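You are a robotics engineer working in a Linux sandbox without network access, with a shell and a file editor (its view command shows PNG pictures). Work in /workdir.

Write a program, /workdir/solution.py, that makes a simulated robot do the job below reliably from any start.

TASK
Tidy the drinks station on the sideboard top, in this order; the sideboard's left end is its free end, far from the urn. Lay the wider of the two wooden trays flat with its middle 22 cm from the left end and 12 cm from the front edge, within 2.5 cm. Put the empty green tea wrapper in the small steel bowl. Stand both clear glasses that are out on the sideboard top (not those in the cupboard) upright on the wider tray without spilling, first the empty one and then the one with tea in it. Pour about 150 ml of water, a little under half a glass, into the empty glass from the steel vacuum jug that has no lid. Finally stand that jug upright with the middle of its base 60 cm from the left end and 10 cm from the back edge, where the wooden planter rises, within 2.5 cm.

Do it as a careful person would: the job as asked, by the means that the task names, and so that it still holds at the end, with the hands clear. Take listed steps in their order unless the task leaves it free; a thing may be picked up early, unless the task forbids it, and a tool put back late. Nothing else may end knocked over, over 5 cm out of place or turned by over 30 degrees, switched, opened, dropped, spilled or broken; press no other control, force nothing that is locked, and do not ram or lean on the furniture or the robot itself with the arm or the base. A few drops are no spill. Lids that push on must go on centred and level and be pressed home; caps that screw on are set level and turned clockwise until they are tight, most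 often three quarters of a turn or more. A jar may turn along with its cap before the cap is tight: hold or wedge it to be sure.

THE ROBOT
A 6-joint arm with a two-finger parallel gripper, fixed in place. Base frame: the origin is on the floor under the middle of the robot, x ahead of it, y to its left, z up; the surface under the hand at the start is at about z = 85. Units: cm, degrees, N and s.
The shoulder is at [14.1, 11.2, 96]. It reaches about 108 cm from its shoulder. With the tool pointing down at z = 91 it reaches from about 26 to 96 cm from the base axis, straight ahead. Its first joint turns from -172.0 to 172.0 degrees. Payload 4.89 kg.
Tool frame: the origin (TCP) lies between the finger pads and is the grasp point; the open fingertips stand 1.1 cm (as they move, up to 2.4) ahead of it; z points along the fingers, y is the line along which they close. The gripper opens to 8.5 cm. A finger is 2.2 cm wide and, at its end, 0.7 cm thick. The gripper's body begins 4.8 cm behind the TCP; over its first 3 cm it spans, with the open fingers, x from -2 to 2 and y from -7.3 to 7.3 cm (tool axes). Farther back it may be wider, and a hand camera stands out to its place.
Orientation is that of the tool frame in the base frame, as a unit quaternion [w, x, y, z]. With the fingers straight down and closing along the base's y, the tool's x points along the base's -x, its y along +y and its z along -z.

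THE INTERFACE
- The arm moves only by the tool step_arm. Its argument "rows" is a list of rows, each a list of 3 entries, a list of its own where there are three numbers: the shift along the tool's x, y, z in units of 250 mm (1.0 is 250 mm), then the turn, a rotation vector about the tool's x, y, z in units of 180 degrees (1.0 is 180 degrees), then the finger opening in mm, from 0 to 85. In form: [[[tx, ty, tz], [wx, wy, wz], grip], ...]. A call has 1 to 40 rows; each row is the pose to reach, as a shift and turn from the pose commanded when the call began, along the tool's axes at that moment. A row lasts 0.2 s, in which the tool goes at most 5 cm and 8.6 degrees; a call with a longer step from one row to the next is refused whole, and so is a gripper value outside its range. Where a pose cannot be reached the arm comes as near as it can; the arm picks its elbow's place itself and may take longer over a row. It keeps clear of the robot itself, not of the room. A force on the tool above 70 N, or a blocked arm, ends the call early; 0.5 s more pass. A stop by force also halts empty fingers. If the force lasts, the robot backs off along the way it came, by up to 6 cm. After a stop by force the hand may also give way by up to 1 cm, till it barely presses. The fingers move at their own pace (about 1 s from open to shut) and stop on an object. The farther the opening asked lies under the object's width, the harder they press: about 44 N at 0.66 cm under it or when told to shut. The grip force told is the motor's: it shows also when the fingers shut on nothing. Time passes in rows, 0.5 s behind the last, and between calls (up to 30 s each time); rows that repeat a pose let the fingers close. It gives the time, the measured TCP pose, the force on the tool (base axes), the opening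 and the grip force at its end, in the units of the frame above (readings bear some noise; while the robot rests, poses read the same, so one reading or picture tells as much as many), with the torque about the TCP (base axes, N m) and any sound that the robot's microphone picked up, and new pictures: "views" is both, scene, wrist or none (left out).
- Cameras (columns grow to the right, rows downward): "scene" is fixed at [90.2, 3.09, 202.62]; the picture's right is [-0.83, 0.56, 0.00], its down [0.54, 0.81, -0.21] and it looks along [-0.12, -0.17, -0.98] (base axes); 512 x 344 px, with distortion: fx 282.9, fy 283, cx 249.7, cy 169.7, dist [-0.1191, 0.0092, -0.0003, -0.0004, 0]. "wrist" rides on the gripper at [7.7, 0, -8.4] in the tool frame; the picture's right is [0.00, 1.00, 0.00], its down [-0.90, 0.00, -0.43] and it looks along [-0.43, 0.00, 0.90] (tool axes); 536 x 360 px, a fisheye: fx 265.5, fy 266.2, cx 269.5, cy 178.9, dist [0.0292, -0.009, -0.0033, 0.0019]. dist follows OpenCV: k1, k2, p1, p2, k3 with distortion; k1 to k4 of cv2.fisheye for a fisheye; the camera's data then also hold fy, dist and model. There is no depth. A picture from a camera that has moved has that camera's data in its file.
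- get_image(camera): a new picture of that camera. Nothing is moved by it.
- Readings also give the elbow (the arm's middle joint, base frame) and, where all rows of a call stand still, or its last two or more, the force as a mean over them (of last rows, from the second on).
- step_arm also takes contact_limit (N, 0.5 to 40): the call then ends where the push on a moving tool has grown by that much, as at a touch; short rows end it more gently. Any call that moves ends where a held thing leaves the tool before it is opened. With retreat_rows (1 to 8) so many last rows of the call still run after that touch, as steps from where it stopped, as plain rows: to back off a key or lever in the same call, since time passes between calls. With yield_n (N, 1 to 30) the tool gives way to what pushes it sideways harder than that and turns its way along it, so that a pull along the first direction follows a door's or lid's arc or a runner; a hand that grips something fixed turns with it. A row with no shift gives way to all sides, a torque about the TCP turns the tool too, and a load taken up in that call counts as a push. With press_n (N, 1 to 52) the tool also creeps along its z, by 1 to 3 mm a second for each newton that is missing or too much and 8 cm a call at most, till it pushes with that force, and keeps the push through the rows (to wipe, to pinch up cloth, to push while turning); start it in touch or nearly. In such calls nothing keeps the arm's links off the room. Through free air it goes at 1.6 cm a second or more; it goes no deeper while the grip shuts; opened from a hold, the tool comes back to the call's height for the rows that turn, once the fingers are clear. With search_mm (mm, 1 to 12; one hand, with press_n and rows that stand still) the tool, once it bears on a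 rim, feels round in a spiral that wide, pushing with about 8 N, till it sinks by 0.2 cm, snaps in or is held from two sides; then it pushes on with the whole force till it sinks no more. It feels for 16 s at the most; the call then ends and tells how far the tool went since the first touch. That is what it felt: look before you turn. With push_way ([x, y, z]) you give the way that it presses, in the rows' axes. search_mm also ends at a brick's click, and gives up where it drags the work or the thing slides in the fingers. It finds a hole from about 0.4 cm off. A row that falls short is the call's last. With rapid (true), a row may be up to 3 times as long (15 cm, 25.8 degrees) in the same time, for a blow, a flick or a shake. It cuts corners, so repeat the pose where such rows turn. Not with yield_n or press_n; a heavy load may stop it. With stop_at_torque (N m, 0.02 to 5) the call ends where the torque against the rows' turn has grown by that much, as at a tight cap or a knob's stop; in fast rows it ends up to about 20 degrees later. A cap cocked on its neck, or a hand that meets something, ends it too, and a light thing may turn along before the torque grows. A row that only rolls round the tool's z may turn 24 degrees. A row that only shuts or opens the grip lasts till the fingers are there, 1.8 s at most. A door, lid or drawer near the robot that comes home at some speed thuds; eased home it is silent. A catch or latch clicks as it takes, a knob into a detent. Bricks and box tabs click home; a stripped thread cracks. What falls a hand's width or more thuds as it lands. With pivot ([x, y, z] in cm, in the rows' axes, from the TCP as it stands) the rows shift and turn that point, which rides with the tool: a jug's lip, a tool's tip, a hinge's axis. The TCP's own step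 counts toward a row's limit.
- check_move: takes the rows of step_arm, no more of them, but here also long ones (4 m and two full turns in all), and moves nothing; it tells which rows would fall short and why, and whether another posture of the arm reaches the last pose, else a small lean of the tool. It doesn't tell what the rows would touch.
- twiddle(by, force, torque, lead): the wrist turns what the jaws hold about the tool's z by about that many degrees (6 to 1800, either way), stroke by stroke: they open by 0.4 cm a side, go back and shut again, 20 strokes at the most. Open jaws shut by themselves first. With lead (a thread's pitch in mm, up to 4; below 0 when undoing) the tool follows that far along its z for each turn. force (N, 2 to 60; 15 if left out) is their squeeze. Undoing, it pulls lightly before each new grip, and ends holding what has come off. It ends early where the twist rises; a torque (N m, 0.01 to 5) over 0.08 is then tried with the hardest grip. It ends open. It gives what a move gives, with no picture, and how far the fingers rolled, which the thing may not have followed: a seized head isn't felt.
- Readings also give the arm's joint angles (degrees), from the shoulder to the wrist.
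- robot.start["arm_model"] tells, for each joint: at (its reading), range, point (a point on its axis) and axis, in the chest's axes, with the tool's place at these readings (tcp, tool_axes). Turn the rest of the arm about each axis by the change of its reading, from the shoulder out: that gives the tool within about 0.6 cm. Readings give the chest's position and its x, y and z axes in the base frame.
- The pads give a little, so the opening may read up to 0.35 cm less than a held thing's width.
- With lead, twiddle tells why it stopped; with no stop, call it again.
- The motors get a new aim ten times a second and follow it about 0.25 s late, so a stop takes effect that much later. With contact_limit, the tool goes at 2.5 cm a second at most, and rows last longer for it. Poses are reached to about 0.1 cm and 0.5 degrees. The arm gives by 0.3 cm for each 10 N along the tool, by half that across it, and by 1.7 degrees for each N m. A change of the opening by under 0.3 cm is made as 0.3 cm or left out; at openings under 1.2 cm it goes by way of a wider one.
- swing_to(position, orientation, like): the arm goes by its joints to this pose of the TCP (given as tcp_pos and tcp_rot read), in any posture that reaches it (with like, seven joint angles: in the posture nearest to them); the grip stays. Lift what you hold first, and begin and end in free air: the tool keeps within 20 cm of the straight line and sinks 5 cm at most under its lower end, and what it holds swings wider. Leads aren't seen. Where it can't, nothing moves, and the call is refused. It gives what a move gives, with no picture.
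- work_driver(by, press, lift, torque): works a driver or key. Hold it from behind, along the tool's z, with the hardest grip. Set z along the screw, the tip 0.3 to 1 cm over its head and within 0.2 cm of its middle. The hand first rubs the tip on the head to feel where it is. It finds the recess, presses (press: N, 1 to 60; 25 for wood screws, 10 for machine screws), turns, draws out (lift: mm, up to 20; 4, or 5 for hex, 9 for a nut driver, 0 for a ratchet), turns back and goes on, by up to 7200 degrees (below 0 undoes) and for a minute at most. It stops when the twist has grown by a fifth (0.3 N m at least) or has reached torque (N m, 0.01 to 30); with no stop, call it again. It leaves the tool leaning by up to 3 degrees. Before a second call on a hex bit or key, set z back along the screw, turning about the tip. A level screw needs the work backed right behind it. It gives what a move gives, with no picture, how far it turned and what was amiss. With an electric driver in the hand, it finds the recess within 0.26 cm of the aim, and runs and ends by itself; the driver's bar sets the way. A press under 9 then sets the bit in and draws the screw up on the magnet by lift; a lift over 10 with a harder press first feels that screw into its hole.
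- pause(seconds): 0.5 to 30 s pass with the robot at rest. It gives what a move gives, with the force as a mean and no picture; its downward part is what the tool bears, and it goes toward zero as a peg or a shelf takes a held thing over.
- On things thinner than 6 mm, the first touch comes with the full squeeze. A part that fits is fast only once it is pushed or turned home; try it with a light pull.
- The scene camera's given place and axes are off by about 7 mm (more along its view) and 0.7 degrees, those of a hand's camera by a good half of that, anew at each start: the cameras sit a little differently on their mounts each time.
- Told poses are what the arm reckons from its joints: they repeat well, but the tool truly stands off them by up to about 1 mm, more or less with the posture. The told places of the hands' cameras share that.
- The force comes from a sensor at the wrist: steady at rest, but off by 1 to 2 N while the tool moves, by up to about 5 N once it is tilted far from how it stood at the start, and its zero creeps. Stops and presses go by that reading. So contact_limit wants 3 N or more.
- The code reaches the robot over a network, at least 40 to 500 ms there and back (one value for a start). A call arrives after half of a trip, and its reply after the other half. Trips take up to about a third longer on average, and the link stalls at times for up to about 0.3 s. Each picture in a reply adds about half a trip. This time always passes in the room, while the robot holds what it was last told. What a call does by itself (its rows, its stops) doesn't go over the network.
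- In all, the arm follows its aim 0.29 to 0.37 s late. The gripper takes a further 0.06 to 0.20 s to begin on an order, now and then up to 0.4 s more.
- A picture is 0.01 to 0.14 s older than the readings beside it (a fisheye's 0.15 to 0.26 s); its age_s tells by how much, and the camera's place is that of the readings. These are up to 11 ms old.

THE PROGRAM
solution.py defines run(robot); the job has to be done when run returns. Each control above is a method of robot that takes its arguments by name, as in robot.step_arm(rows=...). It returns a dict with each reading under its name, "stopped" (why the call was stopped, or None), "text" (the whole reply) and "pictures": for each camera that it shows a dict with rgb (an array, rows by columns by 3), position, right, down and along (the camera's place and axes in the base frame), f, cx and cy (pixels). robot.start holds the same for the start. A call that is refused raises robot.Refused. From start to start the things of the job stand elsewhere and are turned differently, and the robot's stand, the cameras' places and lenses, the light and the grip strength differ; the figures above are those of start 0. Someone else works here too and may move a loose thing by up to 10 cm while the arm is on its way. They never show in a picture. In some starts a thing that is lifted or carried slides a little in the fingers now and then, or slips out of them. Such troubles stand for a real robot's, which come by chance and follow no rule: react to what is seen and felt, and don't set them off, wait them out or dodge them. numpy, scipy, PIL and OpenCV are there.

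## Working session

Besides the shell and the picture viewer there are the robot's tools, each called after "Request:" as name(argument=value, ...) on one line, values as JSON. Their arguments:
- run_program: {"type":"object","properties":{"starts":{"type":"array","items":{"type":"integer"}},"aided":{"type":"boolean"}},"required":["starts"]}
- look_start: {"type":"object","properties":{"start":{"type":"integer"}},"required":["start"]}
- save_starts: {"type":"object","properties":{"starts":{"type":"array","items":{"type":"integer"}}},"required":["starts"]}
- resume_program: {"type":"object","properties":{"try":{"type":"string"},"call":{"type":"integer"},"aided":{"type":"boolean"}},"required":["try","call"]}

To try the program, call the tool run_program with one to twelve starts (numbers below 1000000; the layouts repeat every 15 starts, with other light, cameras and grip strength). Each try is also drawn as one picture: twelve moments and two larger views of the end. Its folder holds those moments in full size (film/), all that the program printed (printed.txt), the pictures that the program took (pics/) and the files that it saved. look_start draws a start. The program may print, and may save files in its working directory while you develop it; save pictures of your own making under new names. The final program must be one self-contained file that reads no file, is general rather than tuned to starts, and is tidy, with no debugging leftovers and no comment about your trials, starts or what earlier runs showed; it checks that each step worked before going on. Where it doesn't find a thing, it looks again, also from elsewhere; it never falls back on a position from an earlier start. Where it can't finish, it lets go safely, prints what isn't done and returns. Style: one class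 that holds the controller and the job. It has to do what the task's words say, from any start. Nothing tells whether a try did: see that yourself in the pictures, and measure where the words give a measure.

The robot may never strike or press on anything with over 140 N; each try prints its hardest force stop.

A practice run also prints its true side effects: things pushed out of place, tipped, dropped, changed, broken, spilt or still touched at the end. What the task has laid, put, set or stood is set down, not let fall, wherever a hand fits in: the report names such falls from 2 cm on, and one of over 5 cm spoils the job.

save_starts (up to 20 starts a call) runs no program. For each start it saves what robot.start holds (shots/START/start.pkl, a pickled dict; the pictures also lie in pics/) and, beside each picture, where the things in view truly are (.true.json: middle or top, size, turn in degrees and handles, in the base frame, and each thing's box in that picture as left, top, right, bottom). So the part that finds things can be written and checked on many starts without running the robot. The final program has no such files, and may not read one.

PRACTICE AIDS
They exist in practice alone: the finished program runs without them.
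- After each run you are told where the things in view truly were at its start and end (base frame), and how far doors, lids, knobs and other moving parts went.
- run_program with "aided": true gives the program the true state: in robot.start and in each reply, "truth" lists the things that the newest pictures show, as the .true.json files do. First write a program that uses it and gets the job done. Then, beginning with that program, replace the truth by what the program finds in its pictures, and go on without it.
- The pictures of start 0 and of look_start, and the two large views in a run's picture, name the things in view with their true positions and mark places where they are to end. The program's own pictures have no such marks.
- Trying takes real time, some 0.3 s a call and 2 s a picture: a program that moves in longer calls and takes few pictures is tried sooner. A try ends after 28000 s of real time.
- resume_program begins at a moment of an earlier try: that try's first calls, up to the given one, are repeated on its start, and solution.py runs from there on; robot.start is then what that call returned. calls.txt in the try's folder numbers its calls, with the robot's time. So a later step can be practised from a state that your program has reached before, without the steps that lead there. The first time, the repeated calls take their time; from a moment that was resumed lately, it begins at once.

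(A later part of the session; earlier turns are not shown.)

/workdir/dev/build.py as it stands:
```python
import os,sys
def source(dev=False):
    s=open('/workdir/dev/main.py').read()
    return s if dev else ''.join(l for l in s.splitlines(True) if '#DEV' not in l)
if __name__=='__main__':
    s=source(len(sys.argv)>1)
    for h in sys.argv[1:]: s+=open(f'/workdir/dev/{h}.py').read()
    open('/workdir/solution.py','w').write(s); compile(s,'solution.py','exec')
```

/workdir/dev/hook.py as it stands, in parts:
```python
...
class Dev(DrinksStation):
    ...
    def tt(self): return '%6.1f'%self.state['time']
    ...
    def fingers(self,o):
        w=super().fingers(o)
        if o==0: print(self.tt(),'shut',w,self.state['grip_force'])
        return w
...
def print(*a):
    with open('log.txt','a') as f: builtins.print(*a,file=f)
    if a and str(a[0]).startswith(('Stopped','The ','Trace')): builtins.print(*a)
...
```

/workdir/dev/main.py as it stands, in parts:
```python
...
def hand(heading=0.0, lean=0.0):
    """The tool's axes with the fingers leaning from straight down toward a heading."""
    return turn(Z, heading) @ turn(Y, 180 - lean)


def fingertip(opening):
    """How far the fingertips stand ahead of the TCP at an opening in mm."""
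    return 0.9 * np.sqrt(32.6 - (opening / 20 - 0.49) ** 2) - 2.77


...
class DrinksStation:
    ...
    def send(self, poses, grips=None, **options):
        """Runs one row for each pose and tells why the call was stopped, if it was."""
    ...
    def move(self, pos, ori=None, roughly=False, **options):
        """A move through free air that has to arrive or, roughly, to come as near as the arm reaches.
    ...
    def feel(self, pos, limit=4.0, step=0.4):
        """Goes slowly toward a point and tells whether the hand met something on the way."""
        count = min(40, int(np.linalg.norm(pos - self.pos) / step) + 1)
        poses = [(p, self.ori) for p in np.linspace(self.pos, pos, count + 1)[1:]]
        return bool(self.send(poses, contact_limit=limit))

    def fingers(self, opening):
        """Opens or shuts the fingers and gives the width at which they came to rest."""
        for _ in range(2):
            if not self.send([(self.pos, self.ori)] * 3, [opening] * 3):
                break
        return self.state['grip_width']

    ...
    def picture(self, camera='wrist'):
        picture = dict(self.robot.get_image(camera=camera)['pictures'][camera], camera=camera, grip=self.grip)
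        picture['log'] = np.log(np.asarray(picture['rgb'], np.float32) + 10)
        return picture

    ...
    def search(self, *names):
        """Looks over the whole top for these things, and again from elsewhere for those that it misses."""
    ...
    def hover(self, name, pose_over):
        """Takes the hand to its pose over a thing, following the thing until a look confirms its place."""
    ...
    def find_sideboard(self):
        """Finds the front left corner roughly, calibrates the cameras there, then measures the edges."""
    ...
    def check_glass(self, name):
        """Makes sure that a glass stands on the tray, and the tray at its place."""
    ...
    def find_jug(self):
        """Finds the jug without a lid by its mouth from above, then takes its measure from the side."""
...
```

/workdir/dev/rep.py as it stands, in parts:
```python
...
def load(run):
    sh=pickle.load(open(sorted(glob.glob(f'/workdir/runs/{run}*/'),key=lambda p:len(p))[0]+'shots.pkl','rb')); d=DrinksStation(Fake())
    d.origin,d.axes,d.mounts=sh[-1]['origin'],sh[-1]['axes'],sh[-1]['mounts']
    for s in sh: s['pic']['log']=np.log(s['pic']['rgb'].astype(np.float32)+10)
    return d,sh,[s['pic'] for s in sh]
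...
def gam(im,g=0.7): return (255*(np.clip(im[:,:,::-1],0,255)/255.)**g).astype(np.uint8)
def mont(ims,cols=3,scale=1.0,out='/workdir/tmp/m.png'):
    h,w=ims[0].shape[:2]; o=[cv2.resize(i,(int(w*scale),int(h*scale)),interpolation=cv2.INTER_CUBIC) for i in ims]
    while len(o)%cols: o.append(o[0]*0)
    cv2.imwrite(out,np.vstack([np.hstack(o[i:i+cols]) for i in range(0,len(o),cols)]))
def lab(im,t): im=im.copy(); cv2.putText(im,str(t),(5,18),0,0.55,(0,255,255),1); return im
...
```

```bash
cd /workdir; cat > dev/exp3.py <<'E'

class Dev3(Dev):
    def pour_water(self):
        global TRAY_GOAL, JUG_LOOKOUTS
        goal=TRAY_GOAL; k=int(np.asarray(self.robot.start['pictures']['scene']['rgb']).sum())%4
        if k<2:
            TRAY_GOAL=goal+[[6,-3,0],[2,-6,0]][k]; print(self.tt(),'DETOUR',TRAY_GOAL); self.check_glass('empty glass'); TRAY_GOAL=goal
            print(self.tt(),'DETOUR back')
        self.wrist_find()
        super().pour_water()
    def wrist_find(self):
        global JUG_LOOKOUTS
        J=JUG_LOOKOUTS; JUG_LOOKOUTS=J[2:4]; print(self.tt(),'WRISTFIND',len(self.shots))
        try: self.find_jug()
        except RuntimeError as e: print('WRISTFIND failed',e)
        JUG_LOOKOUTS=J
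    def check_station(self):
        self.wrist_find(); super().check_station()
def run(robot):
    d=Dev3(robot)
    try: d.run()
    except Exception: print(traceback.format_exc())
    print('end',d.tt())
    pickle.dump(d.shots,open('shots.pkl','wb'))
E
python dev/build.py hook exp3; df -h /workdir | tail -1
```

```text
/dev/vda        252G  6.8G   75G   9% /
```

Request:
run_program(starts=[40,55,48,50,51,52,53,54,56,57], aided=true)

```text
start 40: the program ran to its end; ended at 729 s after 404 calls; force stops 0; side effects: none; picture: runs/027_start40/film.png
truly, at the start (base frame, cm): wide wooden tray middle [94.7, -0.4, 85.9], turned -163.0 degrees; sideboard top top [73.9, -67.5, 85.0], turned -90.0 degrees; empty tea wrapper middle [48.7, -55.3, 86.1], its own corners [[45.7, -54.0, 86.1], [46.4, -59.1, 86.0], [53.3, -57.4, 86.0], [51.6, -50.9, 86.2]], 100% lying open; steel bowl middle [57.2, -27.5, 87.6], turned -116.0 degrees; glass middle [81.9, -47.4, 89.3], turned 36.0 degrees; glass middle [80.0, -29.0, 89.3], turned -90.0 degrees; open vacuum jug middle [102.0, 22.7, 99.9], turned 167.0 degrees; jug row's left end top [103.0, -29.5, 85.0], turned -90.0 degrees
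truly, at the end (base frame, cm): wide wooden tray middle [49.4, 8.7, 85.9], turned -89.0 degrees; sideboard top top [73.9, -67.5, 85.0], turned -90.0 degrees; empty tea wrapper middle [56.9, -26.2, 86.4], its own corners [[55.7, -25.8, 86.1], [53.7, -27.8, 86.2], [60.3, -27.8, 87.9], [58.6, -27.0, 85.4]], 50% lying open; steel bowl middle [57.2, -27.5, 87.6], turned -116.0 degrees; glass middle [48.9, 15.5, 90.1], turned 77.0 degrees; glass middle [49.3, 2.0, 90.1], turned -65.0 degrees; open vacuum jug middle [102.4, -26.4, 99.9], turned 75.0 degrees
truly, parts that move: far left sideboard drawer slides from 0 (shut) to 320 (open) mm: 0 at the start, 0 to 0 on the way, 0 at the end; tea jug lid turns from 0 (shut) to 78 (open) degrees: -0 at the start, -0 to -0 on the way, -0 at the end; water jug lid turns from 0 (shut) to 78 (open) degrees: -0 at the start, -0 to -0 on the way, -0 at the end
The glass holds about 180 ml of water.
The drinks station is tidy.

start 55: the program ran to its end; ended at 617 s after 373 calls; force stops 0; side effects: none; picture: runs/027_start55/film.png
truly, at the start (base frame, cm): wide wooden tray middle [94.7, -0.4, 85.9], turned -163.0 degrees; sideboard top top [73.9, -67.5, 85.0], turned -90.0 degrees; empty tea wrapper middle [48.7, -55.3, 86.1], its own corners [[45.7, -54.0, 86.1], [46.4, -59.1, 86.0], [53.3, -57.4, 86.0], [51.6, -50.9, 86.2]], 100% lying open; steel bowl middle [57.2, -27.5, 87.6], turned -116.0 degrees; glass middle [81.9, -47.4, 89.3], turned 36.0 degrees; glass middle [80.0, -29.0, 89.3], turned -90.0 degrees; open vacuum jug middle [102.0, 22.7, 99.9], turned 167.0 degrees; jug row's left end top [103.0, -29.5, 85.0], turned -90.0 degrees
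truly, at the end (base frame, cm): wide wooden tray middle [49.3, 9.3, 85.9], turned -94.0 degrees; sideboard top top [73.9, -67.5, 85.0], turned -90.0 degrees; empty tea wrapper middle [57.3, -26.0, 86.7], its own corners [[56.5, -24.5, 87.2], [54.6, -27.8, 85.8], [57.9, -28.9, 87.6], [58.7, -25.2, 85.8]], 61% lying open; steel bowl middle [57.2, -27.5, 87.6], turned -116.0 degrees; glass middle [49.9, 16.1, 90.1], turned 76.0 degrees; glass middle [48.7, 2.6, 90.1], turned -71.0 degrees; open vacuum jug middle [102.3, -27.2, 99.9], turned 72.0 degrees
truly, parts that move: far left sideboard drawer slides from 0 (shut) to 320 (open) mm: 0 at the start, 0 to 0 on the way, 0 at the end; middle left sideboard drawer slides from 0 (shut) to 320 (open) mm: 0 at the start, 0 to 0 on the way, 0 at the end; tea jug lid turns from 0 (shut) to 78 (open) degrees: -0 at the start, -0 to -0 on the way, -0 at the end; water jug lid turns from 0 (shut) to 78 (open) degrees: -0 at the start, -0 to -0 on the way, -0 at the end
The glass holds about 141 ml of water.
The drinks station is tidy.

start 48: the program ran to its end; ended at 669 s after 418 calls; force stops 0; side effects: none; picture: runs/027_start48/film.png
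truly, at the start (base frame, cm): wide wooden tray middle [85.8, 4.1, 85.9], turned -163.0 degrees; sideboard top top [68.9, -62.5, 85.0], turned -90.0 degrees; empty tea wrapper middle [43.7, -50.3, 86.1], its own corners [[40.6, -49.0, 86.1], [41.4, -54.1, 86.0], [48.3, -52.4, 86.0], [46.6, -45.9, 86.2]], 100% lying open; steel bowl middle [46.4, -21.9, 87.6], turned 177.0 degrees; glass middle [77.9, -52.8, 89.3], turned -101.0 degrees; glass middle [71.8, -22.0, 89.3], turned 6.0 degrees; open vacuum jug middle [97.0, 27.7, 99.9], turned 167.0 degrees; jug row's left end top [98.0, -24.5, 85.0], turned -90.0 degrees; torn wrapper scrap middle [46.5, -21.9, 85.5], its own corners [[46.6, -20.7, 85.6], [44.8, -21.8, 85.4], [46.0, -22.3, 85.5], [47.9, -23.0, 85.5]], 100% lying open
truly, at the end (base frame, cm): wide wooden tray middle [43.9, 14.0, 85.9], turned -92.0 degrees; sideboard top top [68.9, -62.5, 85.0], turned -90.0 degrees; empty tea wrapper middle [46.2, -20.5, 86.4], its own corners [[44.4, -19.5, 86.0], [43.4, -22.1, 86.2], [46.9, -22.8, 87.9], [47.8, -20.3, 85.5]], 47% lying open; steel bowl middle [46.4, -21.9, 87.6], turned 177.0 degrees; glass middle [44.8, 20.7, 90.1], turned -73.0 degrees; glass middle [43.9, 7.1, 90.1], turned 28.0 degrees; open vacuum jug middle [96.6, -21.9, 99.9], turned 81.0 degrees
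truly, parts that move: far left sideboard drawer slides from 0 (shut) to 320 (open) mm: 0 at the start, 0 to 0 on the way, 0 at the end; tea jug lid turns from 0 (shut) to 78 (open) degrees: -0 at the start, -0 to -0 on the way, -0 at the end; water jug lid turns from 0 (shut) to 78 (open) degrees: -0 at the start, -0 to -0 on the way, -0 at the end
The glass holds about 158 ml of water.
The drinks station is tidy.

start 50: the program ran to its end; ended at 436 s after 235 calls; force stops 0; side effects: none; picture: runs/027_start50/film.png
truly, at the start (base frame, cm): wide wooden tray middle [88.5, 8.8, 85.9], turned -163.0 degrees; sideboard top top [73.9, -57.5, 85.0], turned -90.0 degrees; empty tea wrapper middle [48.7, -45.3, 86.1], its own corners [[45.6, -44.0, 86.1], [46.4, -49.1, 86.0], [53.3, -47.4, 86.0], [51.6, -40.9, 86.2]], 100% lying open; steel bowl middle [54.3, -5.5, 87.6], turned 85.0 degrees; glass middle [82.4, -45.0, 89.3], turned -127.0 degrees; glass middle [80.0, -19.0, 89.3], turned -90.0 degrees; open vacuum jug middle [102.0, 32.7, 99.9], turned 167.0 degrees; jug row's left end top [103.0, -19.5, 85.0], turned -90.0 degrees
truly, at the end (base frame, cm): wide wooden tray middle [49.4, 18.9, 85.9], turned -93.0 degrees; sideboard top top [73.9, -57.5, 85.0], turned -90.0 degrees; empty tea wrapper middle [49.6, -46.4, 87.3], its own corners [[47.7, -47.9, 86.5], [48.0, -49.2, 85.8], [52.3, -43.8, 85.8], [50.4, -43.4, 87.4]], 25% lying open; steel bowl middle [54.3, -5.5, 87.6], turned 85.0 degrees; glass middle [82.4, -45.0, 89.3], turned -127.0 degrees; glass middle [80.0, -19.0, 89.3], turned -90.0 degrees; open vacuum jug middle [102.0, 32.7, 99.9], turned 167.0 degrees; jug row's left end top [103.0, -19.5, 85.0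], turned -90.0 degrees; tea jug lid middle [104.2, -34.3, 115.0], turned to -0.0 degrees (shut 0.0, open 78.0); water jug lid middle [104.2, -50.2, 115.0], turned to -0.0 degrees (shut 0.0, open 78.0); vacuum tea jug middle [102.4, -32.9, 100.3], turned 143.0 degrees; vacuum water jug middle [102.6, -48.6, 100.3], turned 134.0 degrees; narrow wooden tray middle [49.6, -46.3, 85.9], turned -89.0 degrees
truly, parts that move: far left sideboard drawer slides from 0 (shut) to 320 (open) mm: 0 at the start, 0 to 0 on the way, 0 at the end; middle left sideboard drawer slides from 0 (shut) to 320 (open) mm: 0 at the start, 0 to 0 on the way, 0 at the end; tea jug lid turns from 0 (shut) to 78 (open) degrees: -0 at the start, -0 to -0 on the way, -0 at the end; water jug lid turns from 0 (shut) to 78 (open) degrees: -0 at the start, -0 to -0 on the way, -0 at the end
Stopped: the wrapper does not stay in the bowl. Not done: putting the wrapper in the bowl; standing the empty glass on the tray; standing the tea glass on the tray; pouring the water; standing the jug in its place; the last check

start 51: the program ran to its end; ended at 436 s after 243 calls; force stops 0; side effects: none; picture: runs/027_start51/film.png
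truly, at the start (base frame, cm): wide wooden tray middle [83.6, 8.2, 85.9], turned -163.0 degrees; sideboard top top [68.9, -57.5, 85.0], turned -90.0 degrees; empty tea wrapper middle [43.7, -45.3, 86.1], its own corners [[40.7, -44.0, 86.1], [41.4, -49.1, 86.0], [48.3, -47.4, 86.0], [46.6, -40.9, 86.2]], 100% lying open; steel bowl middle [54.3, -18.8, 87.6], turned -79.0 degrees; glass middle [78.6, -35.9, 89.3], turned 169.0 degrees; glass middle [69.9, -17.7, 89.3], turned 0.0 degrees; open vacuum jug middle [97.0, 32.7, 99.9], turned 167.0 degrees; jug row's left end top [98.0, -19.5, 85.0], turned -90.0 degrees; torn wrapper scrap middle [54.3, -18.7, 85.5], its own corners [[53.1, -18.9, 85.6], [54.5, -20.4, 85.4], [54.8, -19.1, 85.5], [55.0, -17.0, 85.5]], 100% lying open
truly, at the end (base frame, cm): wide wooden tray middle [43.8, 18.9, 85.9], turned -93.0 degrees; sideboard top top [68.9, -57.5, 85.0], turned -90.0 degrees; empty tea wrapper middle [54.0, -18.0, 87.1], its own corners [[51.6, -18.1, 86.2], [50.9, -19.5, 86.2], [58.0, -18.9, 86.3], [56.2, -15.9, 85.7]], 42% lying open; steel bowl middle [54.3, -18.8, 87.6], turned -79.0 degrees; glass middle [44.4, 25.7, 90.1], turned -158.0 degrees; glass middle [43.5, 12.4, 90.1], turned 24.0 degrees; open vacuum jug middle [97.0, 32.7, 99.9], turned 167.0 degrees; jug row's left end top [98.0, -19.5, 85.0], turned -90.0 degrees
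truly, parts that move: far left sideboard drawer slides from 0 (shut) to 320 (open) mm: 0 at the start, 0 to 0 on the way, 0 at the end; middle left sideboard drawer slides from 0 (shut) to 320 (open) mm: 0 at the start, 0 to 0 on the way, 0 at the end; tea jug lid turns from 0 (shut) to 78 (open) degrees: -0 at the start, -0 to -0 on the way, -0 at the end; water jug lid turns from 0 (shut) to 78 (open) degrees: -0 at the start, -0 to -0 on the way, -0 at the end
Stopped: the tray does not come to its place. Not done: pouring the water; standing the jug in its place; the last check

start 52: the program ran to its end; ended at 759 s after 360 calls; force stops 0; side effects: none; picture: runs/027_start52/film.png
truly, at the start (base frame, cm): wide wooden tray middle [83.8, 2.4, 85.9], turned -163.0 degrees; sideboard top top [68.9, -62.5, 85.0], turned -90.0 degrees; empty tea wrapper middle [43.7, -50.3, 86.1], its own corners [[40.6, -49.0, 86.1], [41.4, -54.1, 86.0], [48.3, -52.4, 86.0], [46.6, -45.9, 86.2]], 100% lying open; steel bowl middle [48.1, -25.9, 87.6], turned -62.0 degrees; glass middle [77.4, -42.6, 89.3], turned 62.0 degrees; glass middle [75.0, -24.0, 89.3], turned -90.0 degrees; open vacuum jug middle [97.0, 27.7, 99.9], turned 167.0 degrees; jug row's left end top [98.0, -24.5, 85.0], turned -90.0 degrees; torn wrapper scrap middle [48.1, -25.8, 85.5], its own corners [[47.0, -26.4, 85.6], [48.8, -27.4, 85.4], [48.6, -26.0, 85.5], [48.2, -24.0, 85.5]], 100% lying open; narrow wooden tray middle [44.0, -50.0, 85.9], turned -90.0 degrees
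truly, at the end (base frame, cm): wide wooden tray middle [44.5, 14.1, 85.9], turned -94.0 degrees; sideboard top top [68.9, -62.5, 85.0], turned -90.0 degrees; empty tea wrapper middle [48.5, -25.9, 86.6], its own corners [[47.0, -25.8, 87.6], [46.1, -27.0, 86.2], [49.9, -28.1, 85.4], [50.3, -23.7, 86.0]], 33% lying open; steel bowl middle [48.1, -25.9, 87.6], turned -62.0 degrees; glass middle [44.9, 21.0, 90.1], turned 100.0 degrees; glass middle [44.1, 7.5, 90.1], turned -62.0 degrees; open vacuum jug middle [96.5, -21.5, 99.9], turned 87.0 degrees; jug row's left end top [98.0, -24.5, 85.0], turned -90.0 degrees
truly, parts that move: far left sideboard drawer slides from 0 (shut) to 320 (open) mm: 0 at the start, 0 to 0 on the way, 0 at the end; middle left sideboard drawer slides from 0 (shut) to 320 (open) mm: 0 at the start, 0 to 0 on the way, 0 at the end; tea jug lid turns from 0 (shut) to 78 (open) degrees: -0 at the start, -0 to -0 on the way, -0 at the end; water jug lid turns from 0 (shut) to 78 (open) degrees: -0 at the start, -0 to -0 on the way, -0 at the end
The glass holds about 160 ml of water.
The drinks station is tidy.

start 53: the program ran to its end; ended at 439 s after 253 calls; force stops 0; side effects: none; picture: runs/027_start53/film.png
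truly, at the start (base frame, cm): wide wooden tray middle [83.3, 1.8, 85.9], turned -163.0 degrees; sideboard top top [68.9, -62.5, 85.0], turned -90.0 degrees; empty tea wrapper middle [43.7, -50.3, 86.1], its own corners [[40.6, -49.0, 86.1], [41.4, -54.1, 86.0], [48.3, -52.4, 86.0], [46.6, -45.9, 86.2]], 100% lying open; steel bowl middle [66.5, -39.3, 87.6], turned 40.0 degrees; glass middle [76.9, -54.2, 89.3], turned 168.0 degrees; glass middle [71.7, -23.8, 89.3], turned 101.0 degrees; open vacuum jug middle [97.0, 27.7, 99.9], turned 167.0 degrees; jug row's left end top [98.0, -24.5, 85.0], turned -90.0 degrees
truly, at the end (base frame, cm): wide wooden tray middle [49.3, 11.0, 85.9], turned -105.0 degrees; sideboard top top [68.9, -62.5, 85.0], turned -90.0 degrees; empty tea wrapper middle [66.2, -38.1, 86.3], its own corners [[64.4, -37.9, 85.4], [63.6, -39.9, 85.9], [67.4, -40.2, 88.2], [68.0, -36.8, 85.5]], 47% lying open; steel bowl middle [66.5, -39.3, 87.6], turned 40.0 degrees; glass middle [51.6, 17.5, 90.1], turned 179.0 degrees; glass middle [47.2, 4.4, 90.1], turned 116.0 degrees; open vacuum jug middle [97.0, 27.7, 99.9], turned 167.0 degrees; jug row's left end top [98.0, -24.5, 85.0], turned -90.0 degrees
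truly, parts that move: far left sideboard drawer slides from 0 (shut) to 320 (open) mm: 0 at the start, 0 to 0 on the way, 0 at the end; tea jug lid turns from 0 (shut) to 78 (open) degrees: -0 at the start, -0 to -0 on the way, -0 at the end; water jug lid turns from 0 (shut) to 78 (open) degrees: -0 at the start, -0 to -0 on the way, -0 at the end
Stopped: the tray does not come to its place. Not done: pouring the water; standing the jug in its place; the last check

start 54: the program ran to its end; ended at 773 s after 420 calls; force stops 0; side effects: none; picture: runs/027_start54/film.png
truly, at the start (base frame, cm): wide wooden tray middle [89.7, 4.6, 85.9], turned -163.0 degrees; sideboard top top [68.9, -62.5, 85.0], turned -90.0 degrees; empty tea wrapper middle [43.7, -50.3, 86.1], its own corners [[40.6, -49.0, 86.1], [41.4, -54.1, 86.0], [48.3, -52.4, 86.0], [46.6, -45.9, 86.2]], 100% lying open; steel bowl middle [44.2, -11.8, 87.6], turned -21.0 degrees; glass middle [79.4, -40.8, 89.3], turned 9.0 degrees; glass middle [75.0, -24.0, 89.3], turned -90.0 degrees; open vacuum jug middle [97.0, 27.7, 99.9], turned 167.0 degrees; jug row's left end top [98.0, -24.5, 85.0], turned -90.0 degrees; narrow wooden tray middle [44.0, -50.0, 85.9], turned -90.0 degrees
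truly, at the end (base frame, cm): wide wooden tray middle [44.1, 13.7, 85.9], turned -91.0 degrees; sideboard top top [68.9, -62.5, 85.0], turned -90.0 degrees; empty tea wrapper middle [44.5, -12.0, 86.7], its own corners [[42.8, -11.8, 87.2], [41.6, -12.7, 85.8], [45.8, -14.4, 85.5], [46.5, -10.0, 86.2]], 35% lying open; steel bowl middle [44.2, -11.8, 87.6], turned -21.0 degrees; glass middle [44.1, 20.6, 90.1], turned 48.0 degrees; glass middle [43.9, 7.1, 90.1], turned -65.0 degrees; open vacuum jug middle [96.9, -21.8, 99.9], turned 77.0 degrees
truly, parts that move: far left sideboard drawer slides from 0 (shut) to 320 (open) mm: 0 at the start, 0 to 0 on the way, 0 at the end; tea jug lid turns from 0 (shut) to 78 (open) degrees: -0 at the start, -0 to -0 on the way, -0 at the end; water jug lid turns from 0 (shut) to 78 (open) degrees: -0 at the start, -0 to -0 on the way, -0 at the end; middle left sideboard drawer slides from 0 (shut) to 320 (open) mm: 0 at the start, 0 to 0 on the way, 0 at the end; kettle lid turns from 0 (shut) to 82 (open) degrees: -0 at the start, -0 to -0 on the way, -0 at the end
The glass holds about 139 ml of water.
The drinks station is tidy.

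start 56: the program ran to its end; ended at 444 s after 243 calls; force stops 0; side effects: none; picture: runs/027_start56/film.png
truly, at the start (base frame, cm): wide wooden tray middle [89.7, -0.4, 85.9], turned -163.0 degrees; sideboard top top [68.9, -67.5, 85.0], turned -90.0 degrees; empty tea wrapper middle [43.7, -55.3, 86.1], its own corners [[40.7, -54.0, 86.1], [41.4, -59.1, 86.0], [48.3, -57.4, 86.0], [46.6, -50.9, 86.2]], 100% lying open; steel bowl middle [62.3, -44.4, 87.6], turned 123.0 degrees; glass middle [84.8, -47.4, 89.3], turned -90.0 degrees; glass middle [72.8, -28.1, 89.3], turned -123.0 degrees; open vacuum jug middle [97.0, 22.7, 99.9], turned 167.0 degrees; jug row's left end top [98.0, -29.5, 85.0], turned -90.0 degrees; torn wrapper scrap middle [62.3, -44.5, 85.5], its own corners [[63.4, -43.8, 85.6], [61.5, -43.0, 85.4], [61.8, -44.3, 85.5], [62.3, -46.3, 85.5]], 100% lying open; narrow wooden tray middle [44.0, -55.0, 85.9], turned -90.0 degrees
truly, at the end (base frame, cm): wide wooden tray middle [44.2, 8.8, 85.9], turned -92.0 degrees; sideboard top top [68.9, -67.5, 85.0], turned -90.0 degrees; empty tea wrapper middle [62.2, -42.7, 86.4], its own corners [[60.6, -42.0, 85.9], [59.5, -44.1, 86.3], [63.4, -45.3, 87.4], [63.6, -42.1, 85.6]], 48% lying open; steel bowl middle [62.3, -44.4, 87.6], turned 123.0 degrees; glass middle [44.6, 15.5, 90.1], turned -52.0 degrees; glass middle [44.6, 1.8, 90.1], turned -108.0 degrees; open vacuum jug middle [97.0, 22.7, 99.9], turned 167.0 degrees; jug row's left end top [98.0, -29.5, 85.0], turned -90.0 degrees
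truly, parts that move: far left sideboard drawer slides from 0 (shut) to 320 (open) mm: 0 at the start, 0 to 0 on the way, 0 at the end; middle left sideboard drawer slides from 0 (shut) to 320 (open) mm: 0 at the start, 0 to 0 on the way, 0 at the end; tea jug lid turns from 0 (shut) to 78 (open) degrees: -0 at the start, -0 to -0 on the way, -0 at the end; water jug lid turns from 0 (shut) to 78 (open) degrees: -0 at the start, -0 to -0 on the way, -0 at the end
Stopped: the tray does not come to its place. Not done: pouring the water; standing the jug in its place; the last check

start 57: the program ran to its end; ended at 493 s after 231 calls; force stops 0; side effects: none; picture: runs/027_start57/film.png
truly, at the start (base frame, cm): wide wooden tray middle [78.8, 1.4, 85.9], turned -163.0 degrees; sideboard top top [68.9, -62.5, 85.0], turned -90.0 degrees; empty tea wrapper middle [43.7, -50.3, 86.1], its own corners [[40.6, -49.0, 86.1], [41.4, -54.1, 86.0], [48.3, -52.4, 86.0], [46.6, -45.9, 86.2]], 100% lying open; steel bowl middle [47.0, -18.5, 87.6], turned -53.0 degrees; glass middle [79.1, -45.1, 89.3], turned -177.0 degrees; glass middle [77.5, -20.8, 89.3], turned 174.0 degrees; open vacuum jug middle [97.0, 27.7, 99.9], turned 167.0 degrees; jug row's left end top [98.0, -24.5, 85.0], turned -90.0 degrees; narrow wooden tray middle [44.0, -50.0, 85.9], turned -90.0 degrees
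truly, at the end (base frame, cm): wide wooden tray middle [44.3, 13.6, 85.9], turned -93.0 degrees; sideboard top top [68.9, -62.5, 85.0], turned -90.0 degrees; empty tea wrapper middle [47.2, -18.4, 86.5], its own corners [[46.1, -18.2, 87.2], [44.7, -20.1, 85.6], [48.5, -20.4, 85.9], [49.7, -16.3, 86.0]], 37% lying open; steel bowl middle [47.0, -18.5, 87.6], turned -53.0 degrees; glass middle [44.6, 20.5, 90.1], turned -136.0 degrees; glass middle [44.0, 7.1, 90.1], turned -161.0 degrees; open vacuum jug middle [97.0, 27.7, 99.9], turned 167.0 degrees; jug row's left end top [98.0, -24.5, 85.0], turned -90.0 degrees
truly, parts that move: far left sideboard drawer slides from 0 (shut) to 320 (open) mm: 0 at the start, 0 to 0 on the way, 0 at the end; middle left sideboard drawer slides from 0 (shut) to 320 (open) mm: 0 at the start, 0 to 0 on the way, 0 at the end; tea jug lid turns from 0 (shut) to 78 (open) degrees: -0 at the start, -0 to -0 on the way, -0 at the end; water jug lid turns from 0 (shut) to 78 (open) degrees: -0 at the start, -0 to -0 on the way, -0 at the end
Stopped: the tray does not come to its place. Not done: pouring the water; standing the jug in its place; the last check
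```

```bash
cd /workdir; for s in 51 53; do echo == $s; sed -n '/DETOUR/,$p' runs/027_start$s/log.txt | head -14 | cut -c1-130; done; echo; grep -c DETOUR runs/027*/log.txt | tr '\n' ' '; echo; grep -E "wrapper|LIME|stop" runs/027_start50/log.txt | sed -n '4,60p' | cut -c1-110; grep -A3 WRISTFIND runs/027*/log.txt | grep -E "failed|SEEJUG" | cut -c6-120 | awk 'NR%2'; python dev/sum.py 027 | grep -E "^==|^   W"
```

```text
== 51
 231.9 DETOUR [ 14. -28.   0.]
 238.3 see wide tray 48 3 [ 12.33 -21.8 ] 86 err 0.24
 238.3 see empty glass 48 3 [ 12.83 -14.87] 0 err 0.24
 245.4 see wide tray 51 1 [ 12.28 -21.87] 87 err 0.17
 256.2    stop [ 19.84 -22.23   3.93] w 2.44 F [-0.7, -0.6, 0.3] stopped in row 8: the force on the tool changed by as m
 256.2 see wide tray 52 2 [ 11.99 -21.8 ] 85 err 0.15
 265.1 see wide tray 54 1 [ 12.29 -21.84] 88 err 0.19
 275.6    stop [ 19.88 -22.12   3.97] w 2.44 F [-0.6, -0.7, 0.7] stopped in row 8: the force on the tool changed by as m
 275.6 see wide tray 55 2 [ 12.09 -21.8 ] 86 err 0.08
 284.2 see wide tray 57 1 [ 12.3  -21.79] 88 err 0.22
 294.8    stop [ 19.83 -22.04   3.95] w 2.37 F [-0.8, -0.5, 0.5] stopped in row 8: the force on the tool changed by as m
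 294.8 see wide tray 58 2 [ 12.02 -21.82] 85 err 0.11
 303.3 see wide tray 60 1 [ 12.32 -21.85] 88 err 0.22
 313.9    stop [ 19.8  -22.11   3.95] w 2.39 F [-1.2, -0.4, 0.6] stopped in row 8: the force on the tool changed by as m
== 53
 210.1 DETOUR [ 14. -28.   0.]
 216.0 see wide tray 45 3 [ 12.78 -21.8 ] 86 err 0.12
 216.0 see empty glass 45 3 [ 14.16 -14.95] 0 err 0.04
 222.9 see wide tray 48 1 [ 12.91 -21.92] 85 err 0.26
 233.5    stop [ 20.38 -22.59   3.81] w 2.36 F [-0.1, -0.8, 0.6] stopped in row 9: the force on the tool changed by as m
 233.5 see wide tray 49 2 [ 12.98 -21.66] 88 err 0.18
 242.0 see wide tray 51 1 [ 12.84 -21.87] 86 err 0.20
 252.7    stop [ 20.27 -22.34   3.76] w 2.45 F [-0.4, -1.4, 0.3] stopped in row 9: the force on the tool changed by as m
 252.7 see wide tray 52 2 [ 12.89 -21.6 ] 87 err 0.12
 265.2 see wide tray 54 1 [ 14.55 -24.12] 80 err 0.16
 266.6 see wide tray 55 1 [ 14.67 -24.06] 80 err 0.04
 277.2    stop [ 22.09 -25.36   3.76] w 2.36 F [0.2, -0.2, 0.4] stopped in row 9: the force on the tool changed by as m
 277.2 see wide tray 56 2 [ 14.91 -24.15] 82 err 0.22
 288.9 see wide tray 58 1 [ 16.04 -24.92] 83 err 0.25

runs/027_start40/log.txt:0 runs/027_start48/log.txt:0 runs/027_start50/log.txt:0 runs/027_start51/log.txt:1 runs/027_start52/log.txt:0 runs/027_start53/log.txt:1 runs/027_start54/log.txt:0 runs/027_start55/log.txt:0 runs/027_start56/log.txt:1 runs/027_start57/log.txt:1 
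  85.7 see wrapper 18 1 [ 12.39 -85.76] 14 err 0.33
  91.2    stop [ 12.44 -85.75   1.91] w 8.52 F [-0.6, -0.7, 1.5] stopped in row 13: the force on the tool chan
  95.9    stop [ 12.44 -85.75   3.21] w 0.48 F [0.0, -0.2, -0.2] stopped in row 12: the held thing left the to
  96.9    stop [ 12.43 -85.75   3.21] w 0.48 F [-0.3, -0.2, -0.4] stopped in row 3: the held thing left the to
  97.8    stop [ 12.42 -85.75   3.21] w 0.4 F [-0.1, -0.1, -0.6] stopped in row 3: the held thing left the too
 121.1 LIME [2.12 1.  ] 22
 139.9 see wrapper 23 5 [ 13.06 -85.9 ] 7 err 0.75
 143.3 see wrapper 28 1 [ 13.16 -85.38] 18 err 1.02
 149.0    stop [ 13.14 -85.31   1.88] w 8.52 F [0.1, -0.7, 0.8] stopped in row 13: the force on the tool chang
 156.2    stop [ 13.21 -85.32  11.41] w 0.24 F [-0.3, -0.3, -0.3] stopped in row 6: the held thing left the to
 178.2 LIME [2.12 1.  ] 32
 197.1 see wrapper 33 5 [ 13.2  -86.21] 5 err 0.92
 200.5 see wrapper 38 1 [ 12.81 -85.74] 23 err 0.58
 206.4    stop [ 12.76 -85.73   1.86] w 8.52 F [-0.6, 0.9, 1.6] stopped in row 13: the force on the tool chang
 214.0    stop [ 12.7  -85.81   6.3 ] w 0.36 F [-0.4, 0.5, 0.7] stopped in row 5: the held thing left the tool
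 237.0 LIME [2.06 0.94] 42
 255.7 see wrapper 43 5 [ 13.21 -86.42] 12 err 0.86
 259.2 see wrapper 48 1 [ 12.81 -85.91] 27 err 0.46
 265.0    stop [ 12.8  -85.89   1.86] w 8.52 F [0.1, -1.3, 1.3] stopped in row 13: the force on the tool chang
 269.8    stop [ 12.84 -85.91   3.24] w 0.32 F [0.8, -0.8, -0.2] stopped in row 12: the held thing left the to
 294.7 LIME [2.12 0.88] 52
 313.6 see wrapper 53 5 [ 13.12 -86.52] 17 err 0.74
 317.1 see wrapper 58 1 [ 13.06 -85.84] 39 err 0.82
 323.5    stop [ 13.1  -85.77   1.88] w 8.52 F [0.5, -1.4, 1.6] stopped in row 13: the force on the tool chang
 352.9 LIME [2.06 0.88] 62
 371.6 see wrapper 63 5 [ 13.34 -87.03] 43 err 0.57
 375.0 see wrapper 68 1 [ 13.35 -86.34] 45 err 0.73
 381.7    stop [ 13.37 -86.4    1.88] w 8.52 F [-0.4, -0.2, 1.5] stopped in row 13: the force on the tool chan
 383.8    stop [ 13.38 -86.37   3.02] w 4.08 F [1.1, -1.1, 2.9] stopped in row 7: the held thing left the tool
 388.1    stop [ 13.4  -86.44   3.21] w 0.36 F [0.9, -1.4, 2.4] stopped in row 3: the held thing left the tool
 413.0 LIME [2.19 0.88] 72
 432.0 see wrapper 73 5 [ 13.36 -87.21] 45 err 0.40
Stopped: the wrapper does not stay in the bowl. Not done: putting the wrapper in the bowl; standing the empty 
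027_start40/log.txt- 277.7 SEEJUG MISSED 0.4667172
027_start40/log.txt- 290.3 SEEJUG 56 [67.79 -8.45 -0.  ] hd -13 tilt 0.0 m 1.15 w 8.51 errC [ 0.2  0.1 -0. ] true t
027_start40/log.txt- 691.2 SEEJUG 132 [ 64.48 -59.26  -0.  ] hd -108 tilt 0.0 m 1.05 w 8.51 errC [-0.55  0.03 -0.  
027_start48/log.txt- 233.2 SEEJUG 50 [67.82 -8.43  0.  ] hd -13 tilt 0.0 m 1.19 w 8.53 errC [ 0.37  0.05 -0.  ] tru
027_start48/log.txt- 626.6 SEEJUG MISSED 0.51378506
027_start48/log.txt- 635.2 SEEJUG 133 [ 64.71 -59.86   0.  ] hd -100 tilt 0.0 m 1.25 w 8.53 errC [ 0.2  -0.07 -0.  
027_start52/log.txt- 297.5 SEEJUG 50 [67.81 -8.59  0.  ] hd -13 tilt 0.0 m 1.17 w 8.49 errC [ 0.23  0.18 -0.  ] tru
027_start52/log.txt- 703.9 SEEJUG MISSED 0.50895643
027_start52/log.txt- 715.5 SEEJUG 122 [ 64.52 -59.57  -0.  ] hd -96 tilt 0.0 m 1.29 w 8.52 errC [-0.07  0.11 -0.  ]
027_start54/log.txt- 293.5 SEEJUG MISSED 0.5292385
027_start54/log.txt- 318.7 SEEJUG 62 [67.85 -8.47  0.  ] hd -13 tilt 0.0 m 1.24 w 8.52 errC [ 0.37  0.06 -0.  ] tru
027_start54/log.txt- 733.9 SEEJUG 137 [ 64.33 -59.72  -0.  ] hd -106 tilt 0.0 m 1.18 w 8.52 errC [-0.23 -0.04 -0.  
027_start55/log.txt- 224.4 SEEJUG 47 [67.79 -8.19  0.  ] hd -12 tilt 0.0 m 1.26 w 8.51 errC [ 0.38 -0.02 -0.  ] tru
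027_start55/log.txt- 574.1 SEEJUG MISSED 0.52009475
027_start55/log.txt- 582.7 SEEJUG 123 [ 64.32 -59.78  -0.  ] hd -111 tilt 0.0 m 1.06 w 8.48 errC [-0.48 -0.09 -0.  
== 027_start40 end  728.5
   W10.77 | 95.0/93:166+4/s => 180 | W9.76 |  => 181 low 1.5 1.4 3.8 1.0 1.8 1.7 2.3 1.3 0.1
== 027_start48 end  668.6
   W11.63 | W10.94 | 92.6/92:161+8/s => 158 | W9.41 |  => 159 low 2.4 2.7 2.2 4.6 1.5 3.9 1.6 2.8 1.7 1.0
== 027_start50 end  435.7
== 027_start51 end  436.3
== 027_start52 end  758.6
   W11.30 | 91.4/92:150+3/s => 160 | W10.39 |  => 161 low 4.0 1.9 3.2 1.3 4.1 2.1 2.7 1.5 0.7
== 027_start53 end  439.2
== 027_start54 end  772.6
   W11.27 | 91.8/91:148+4/s => 139 | W10.23 | W10.39 |  => 139 low 3.0 0.2 3.7 0.6 1.8 3.0 2.0 2.4 1.5 0.9
== 027_start55 end  616.8
   W11.95 | 92.6/92:150+3/s => 141 | W10.37 |  => 142 low 1.6 2.1 3.5 1.1 1.9 1.5 2.2 1.2 0.4
== 027_start56 end  443.6
== 027_start57 end  492.3
```

```bash
cd /workdir; python - <<'E'
exec(open('/workdir/dev/rep.py').read().split("if __name__=='__main__':\n    d,")[0])
d,sh,P=load('027_start50')
ims=[]
for i in (18,28,38,48,58,68):
    ims.append(lab(cv2.resize(gam(P[i]['rgb'])[10:190,180:360],None,fx=1.6,fy=1.6,interpolation=cv2.INTER_CUBIC),i))
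for i in (19,29,39,49,59,69):
    ims.append(lab(cv2.resize(gam(P[i]['rgb'])[170:350,180:360],None,fx=1.6,fy=1.6,interpolation=cv2.INTER_CUBIC),i))
mont(ims,6,1)
for i in (18,28,38,48,58,68):
    for t in sh[i]['truth']:
        if t['name']=='empty tea wrapper': print(i,t['centre'],t['top_z'],t['lies_open'])
E
grep -l "left the tool" runs/02[67]*/log.txt | while read f; do echo $f $(grep -c LIME $f); done | tr '\n' ';'
```

```text
18 [48.7, -45.3, 86.1] 86.8 1.0
28 [48.9, -45.3, 87.3] 88.7 0.43
38 [48.9, -45.4, 87.3] 88.7 0.26
48 [49.0, -45.5, 87.3] 88.8 0.28
58 [49.0, -45.7, 87.3] 89.1 0.28
68 [49.4, -46.2, 87.4] 89.1 0.24
runs/026_start33/log.txt 2;runs/026_start42/log.txt 2;runs/026_start43/log.txt 2;runs/026_start44/log.txt 2;runs/026_start46/log.txt 3;runs/026_start47/log.txt 2;runs/026_start49/log.txt 2;runs/027_start48/log.txt 2;runs/027_start50/log.txt 7;runs/027_start51/log.txt 2;runs/027_start52/log.txt 2;runs/027_start54/log.txt 2;runs/027_start56/log.txt 2;
```

View /workdir/tmp/m.png

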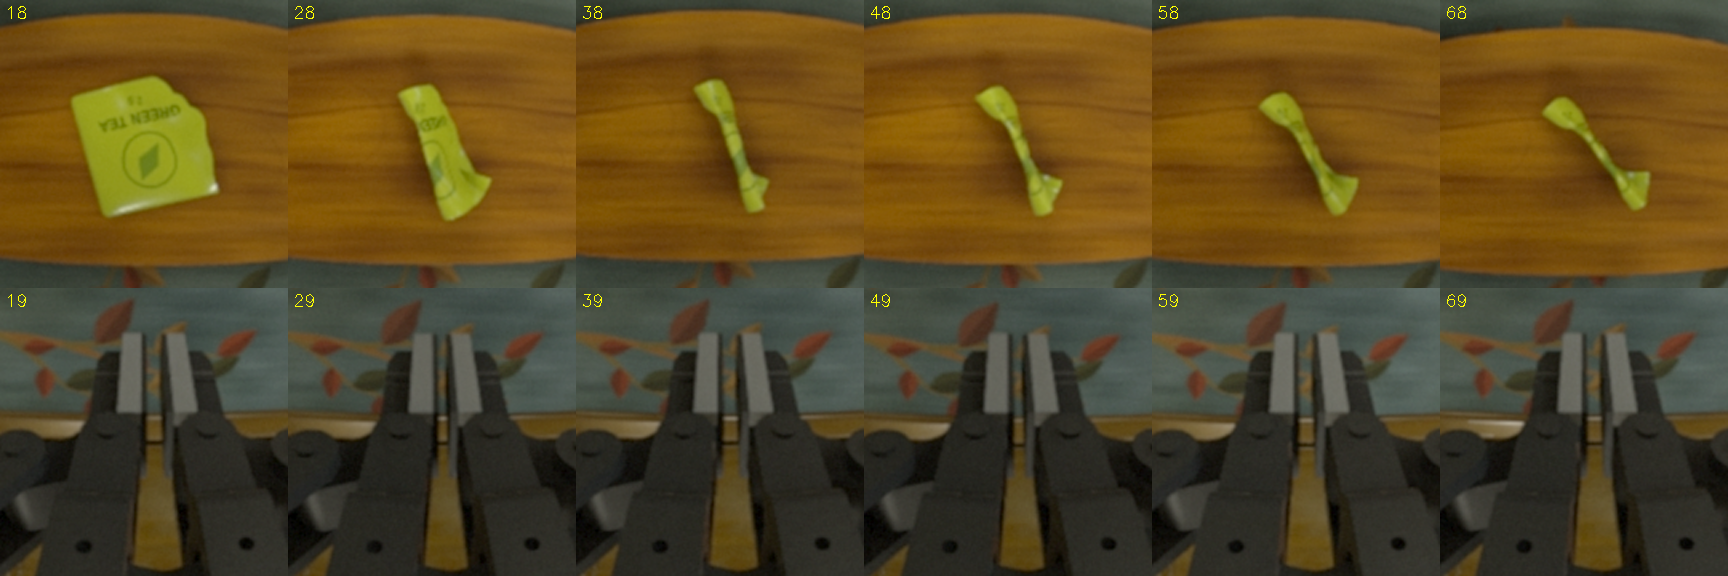

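```bash
cd /workdir; cat > dev/exp2.py <<'E'

def run(robot):
    d=Dev(robot); k=int(np.asarray(robot.start['pictures']['scene']['rgb']).sum())
    def pinch(opening,cross):
        d.fingers(85)
        place = d.hover('wrapper', lambda: (d.places['wrapper'] + 3 * X + 16 * Z, hand()))
        h=d.headings['wrapper']
        if cross: h=(h+180)%180-90
        d.move(place + 8 * Z, hand(h))
        d.feel(place + 0.6 * Z, step=0.6)
        floor, ori = d.pos - (fingertip(85) - 0.05) * Z, d.ori
        openings = np.repeat([76, 66, 56, 44, 30, opening], 2)
        d.send([(floor + fingertip(o) * Z, ori) for o in openings], openings)
        d.fingers(opening); d.holding='wrapper'
        return d.pos,d.ori,h
    def held():
        p=d.picture(); im=p['log'][200:340,230:310]
        return int(((im @ [-1, 1.5, -0.5] > 0.5) & (im @ [0, 1, -1] > 0.8)).sum()),p['n']
    def release():
        d.fingers(50); d.holding=None; d.move(d.pos+7*Z,step=1.5); d.fingers(85)
    try:
        d.find_sideboard(); d.search('bowl','wrapper')
        for n in range(4):
            pinch(3.0,False); release()
            opening=[4.0,5.5][(k+n)%2]
            pos,ori,h=pinch(opening,True); w,g=d.state['grip_width'],d.state['grip_force']
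            d.move(d.pos+9*Z,step=2); d.move(d.pos+[5,30,4],hand()); r=held(); d.move(pos+9*Z,hand())
            print(d.tt(),'TRIAL',n,opening,'h %.0f'%h,w,g,'held',r); d.move(pos+0.8*Z,step=1.5); release()
            d.search('wrapper')
    except Exception: print(traceback.format_exc())
    print('end',d.tt()); pickle.dump(d.shots,open('shots.pkl','wb'))
E
python dev/build.py hook exp2
```

```text
(no output)
```

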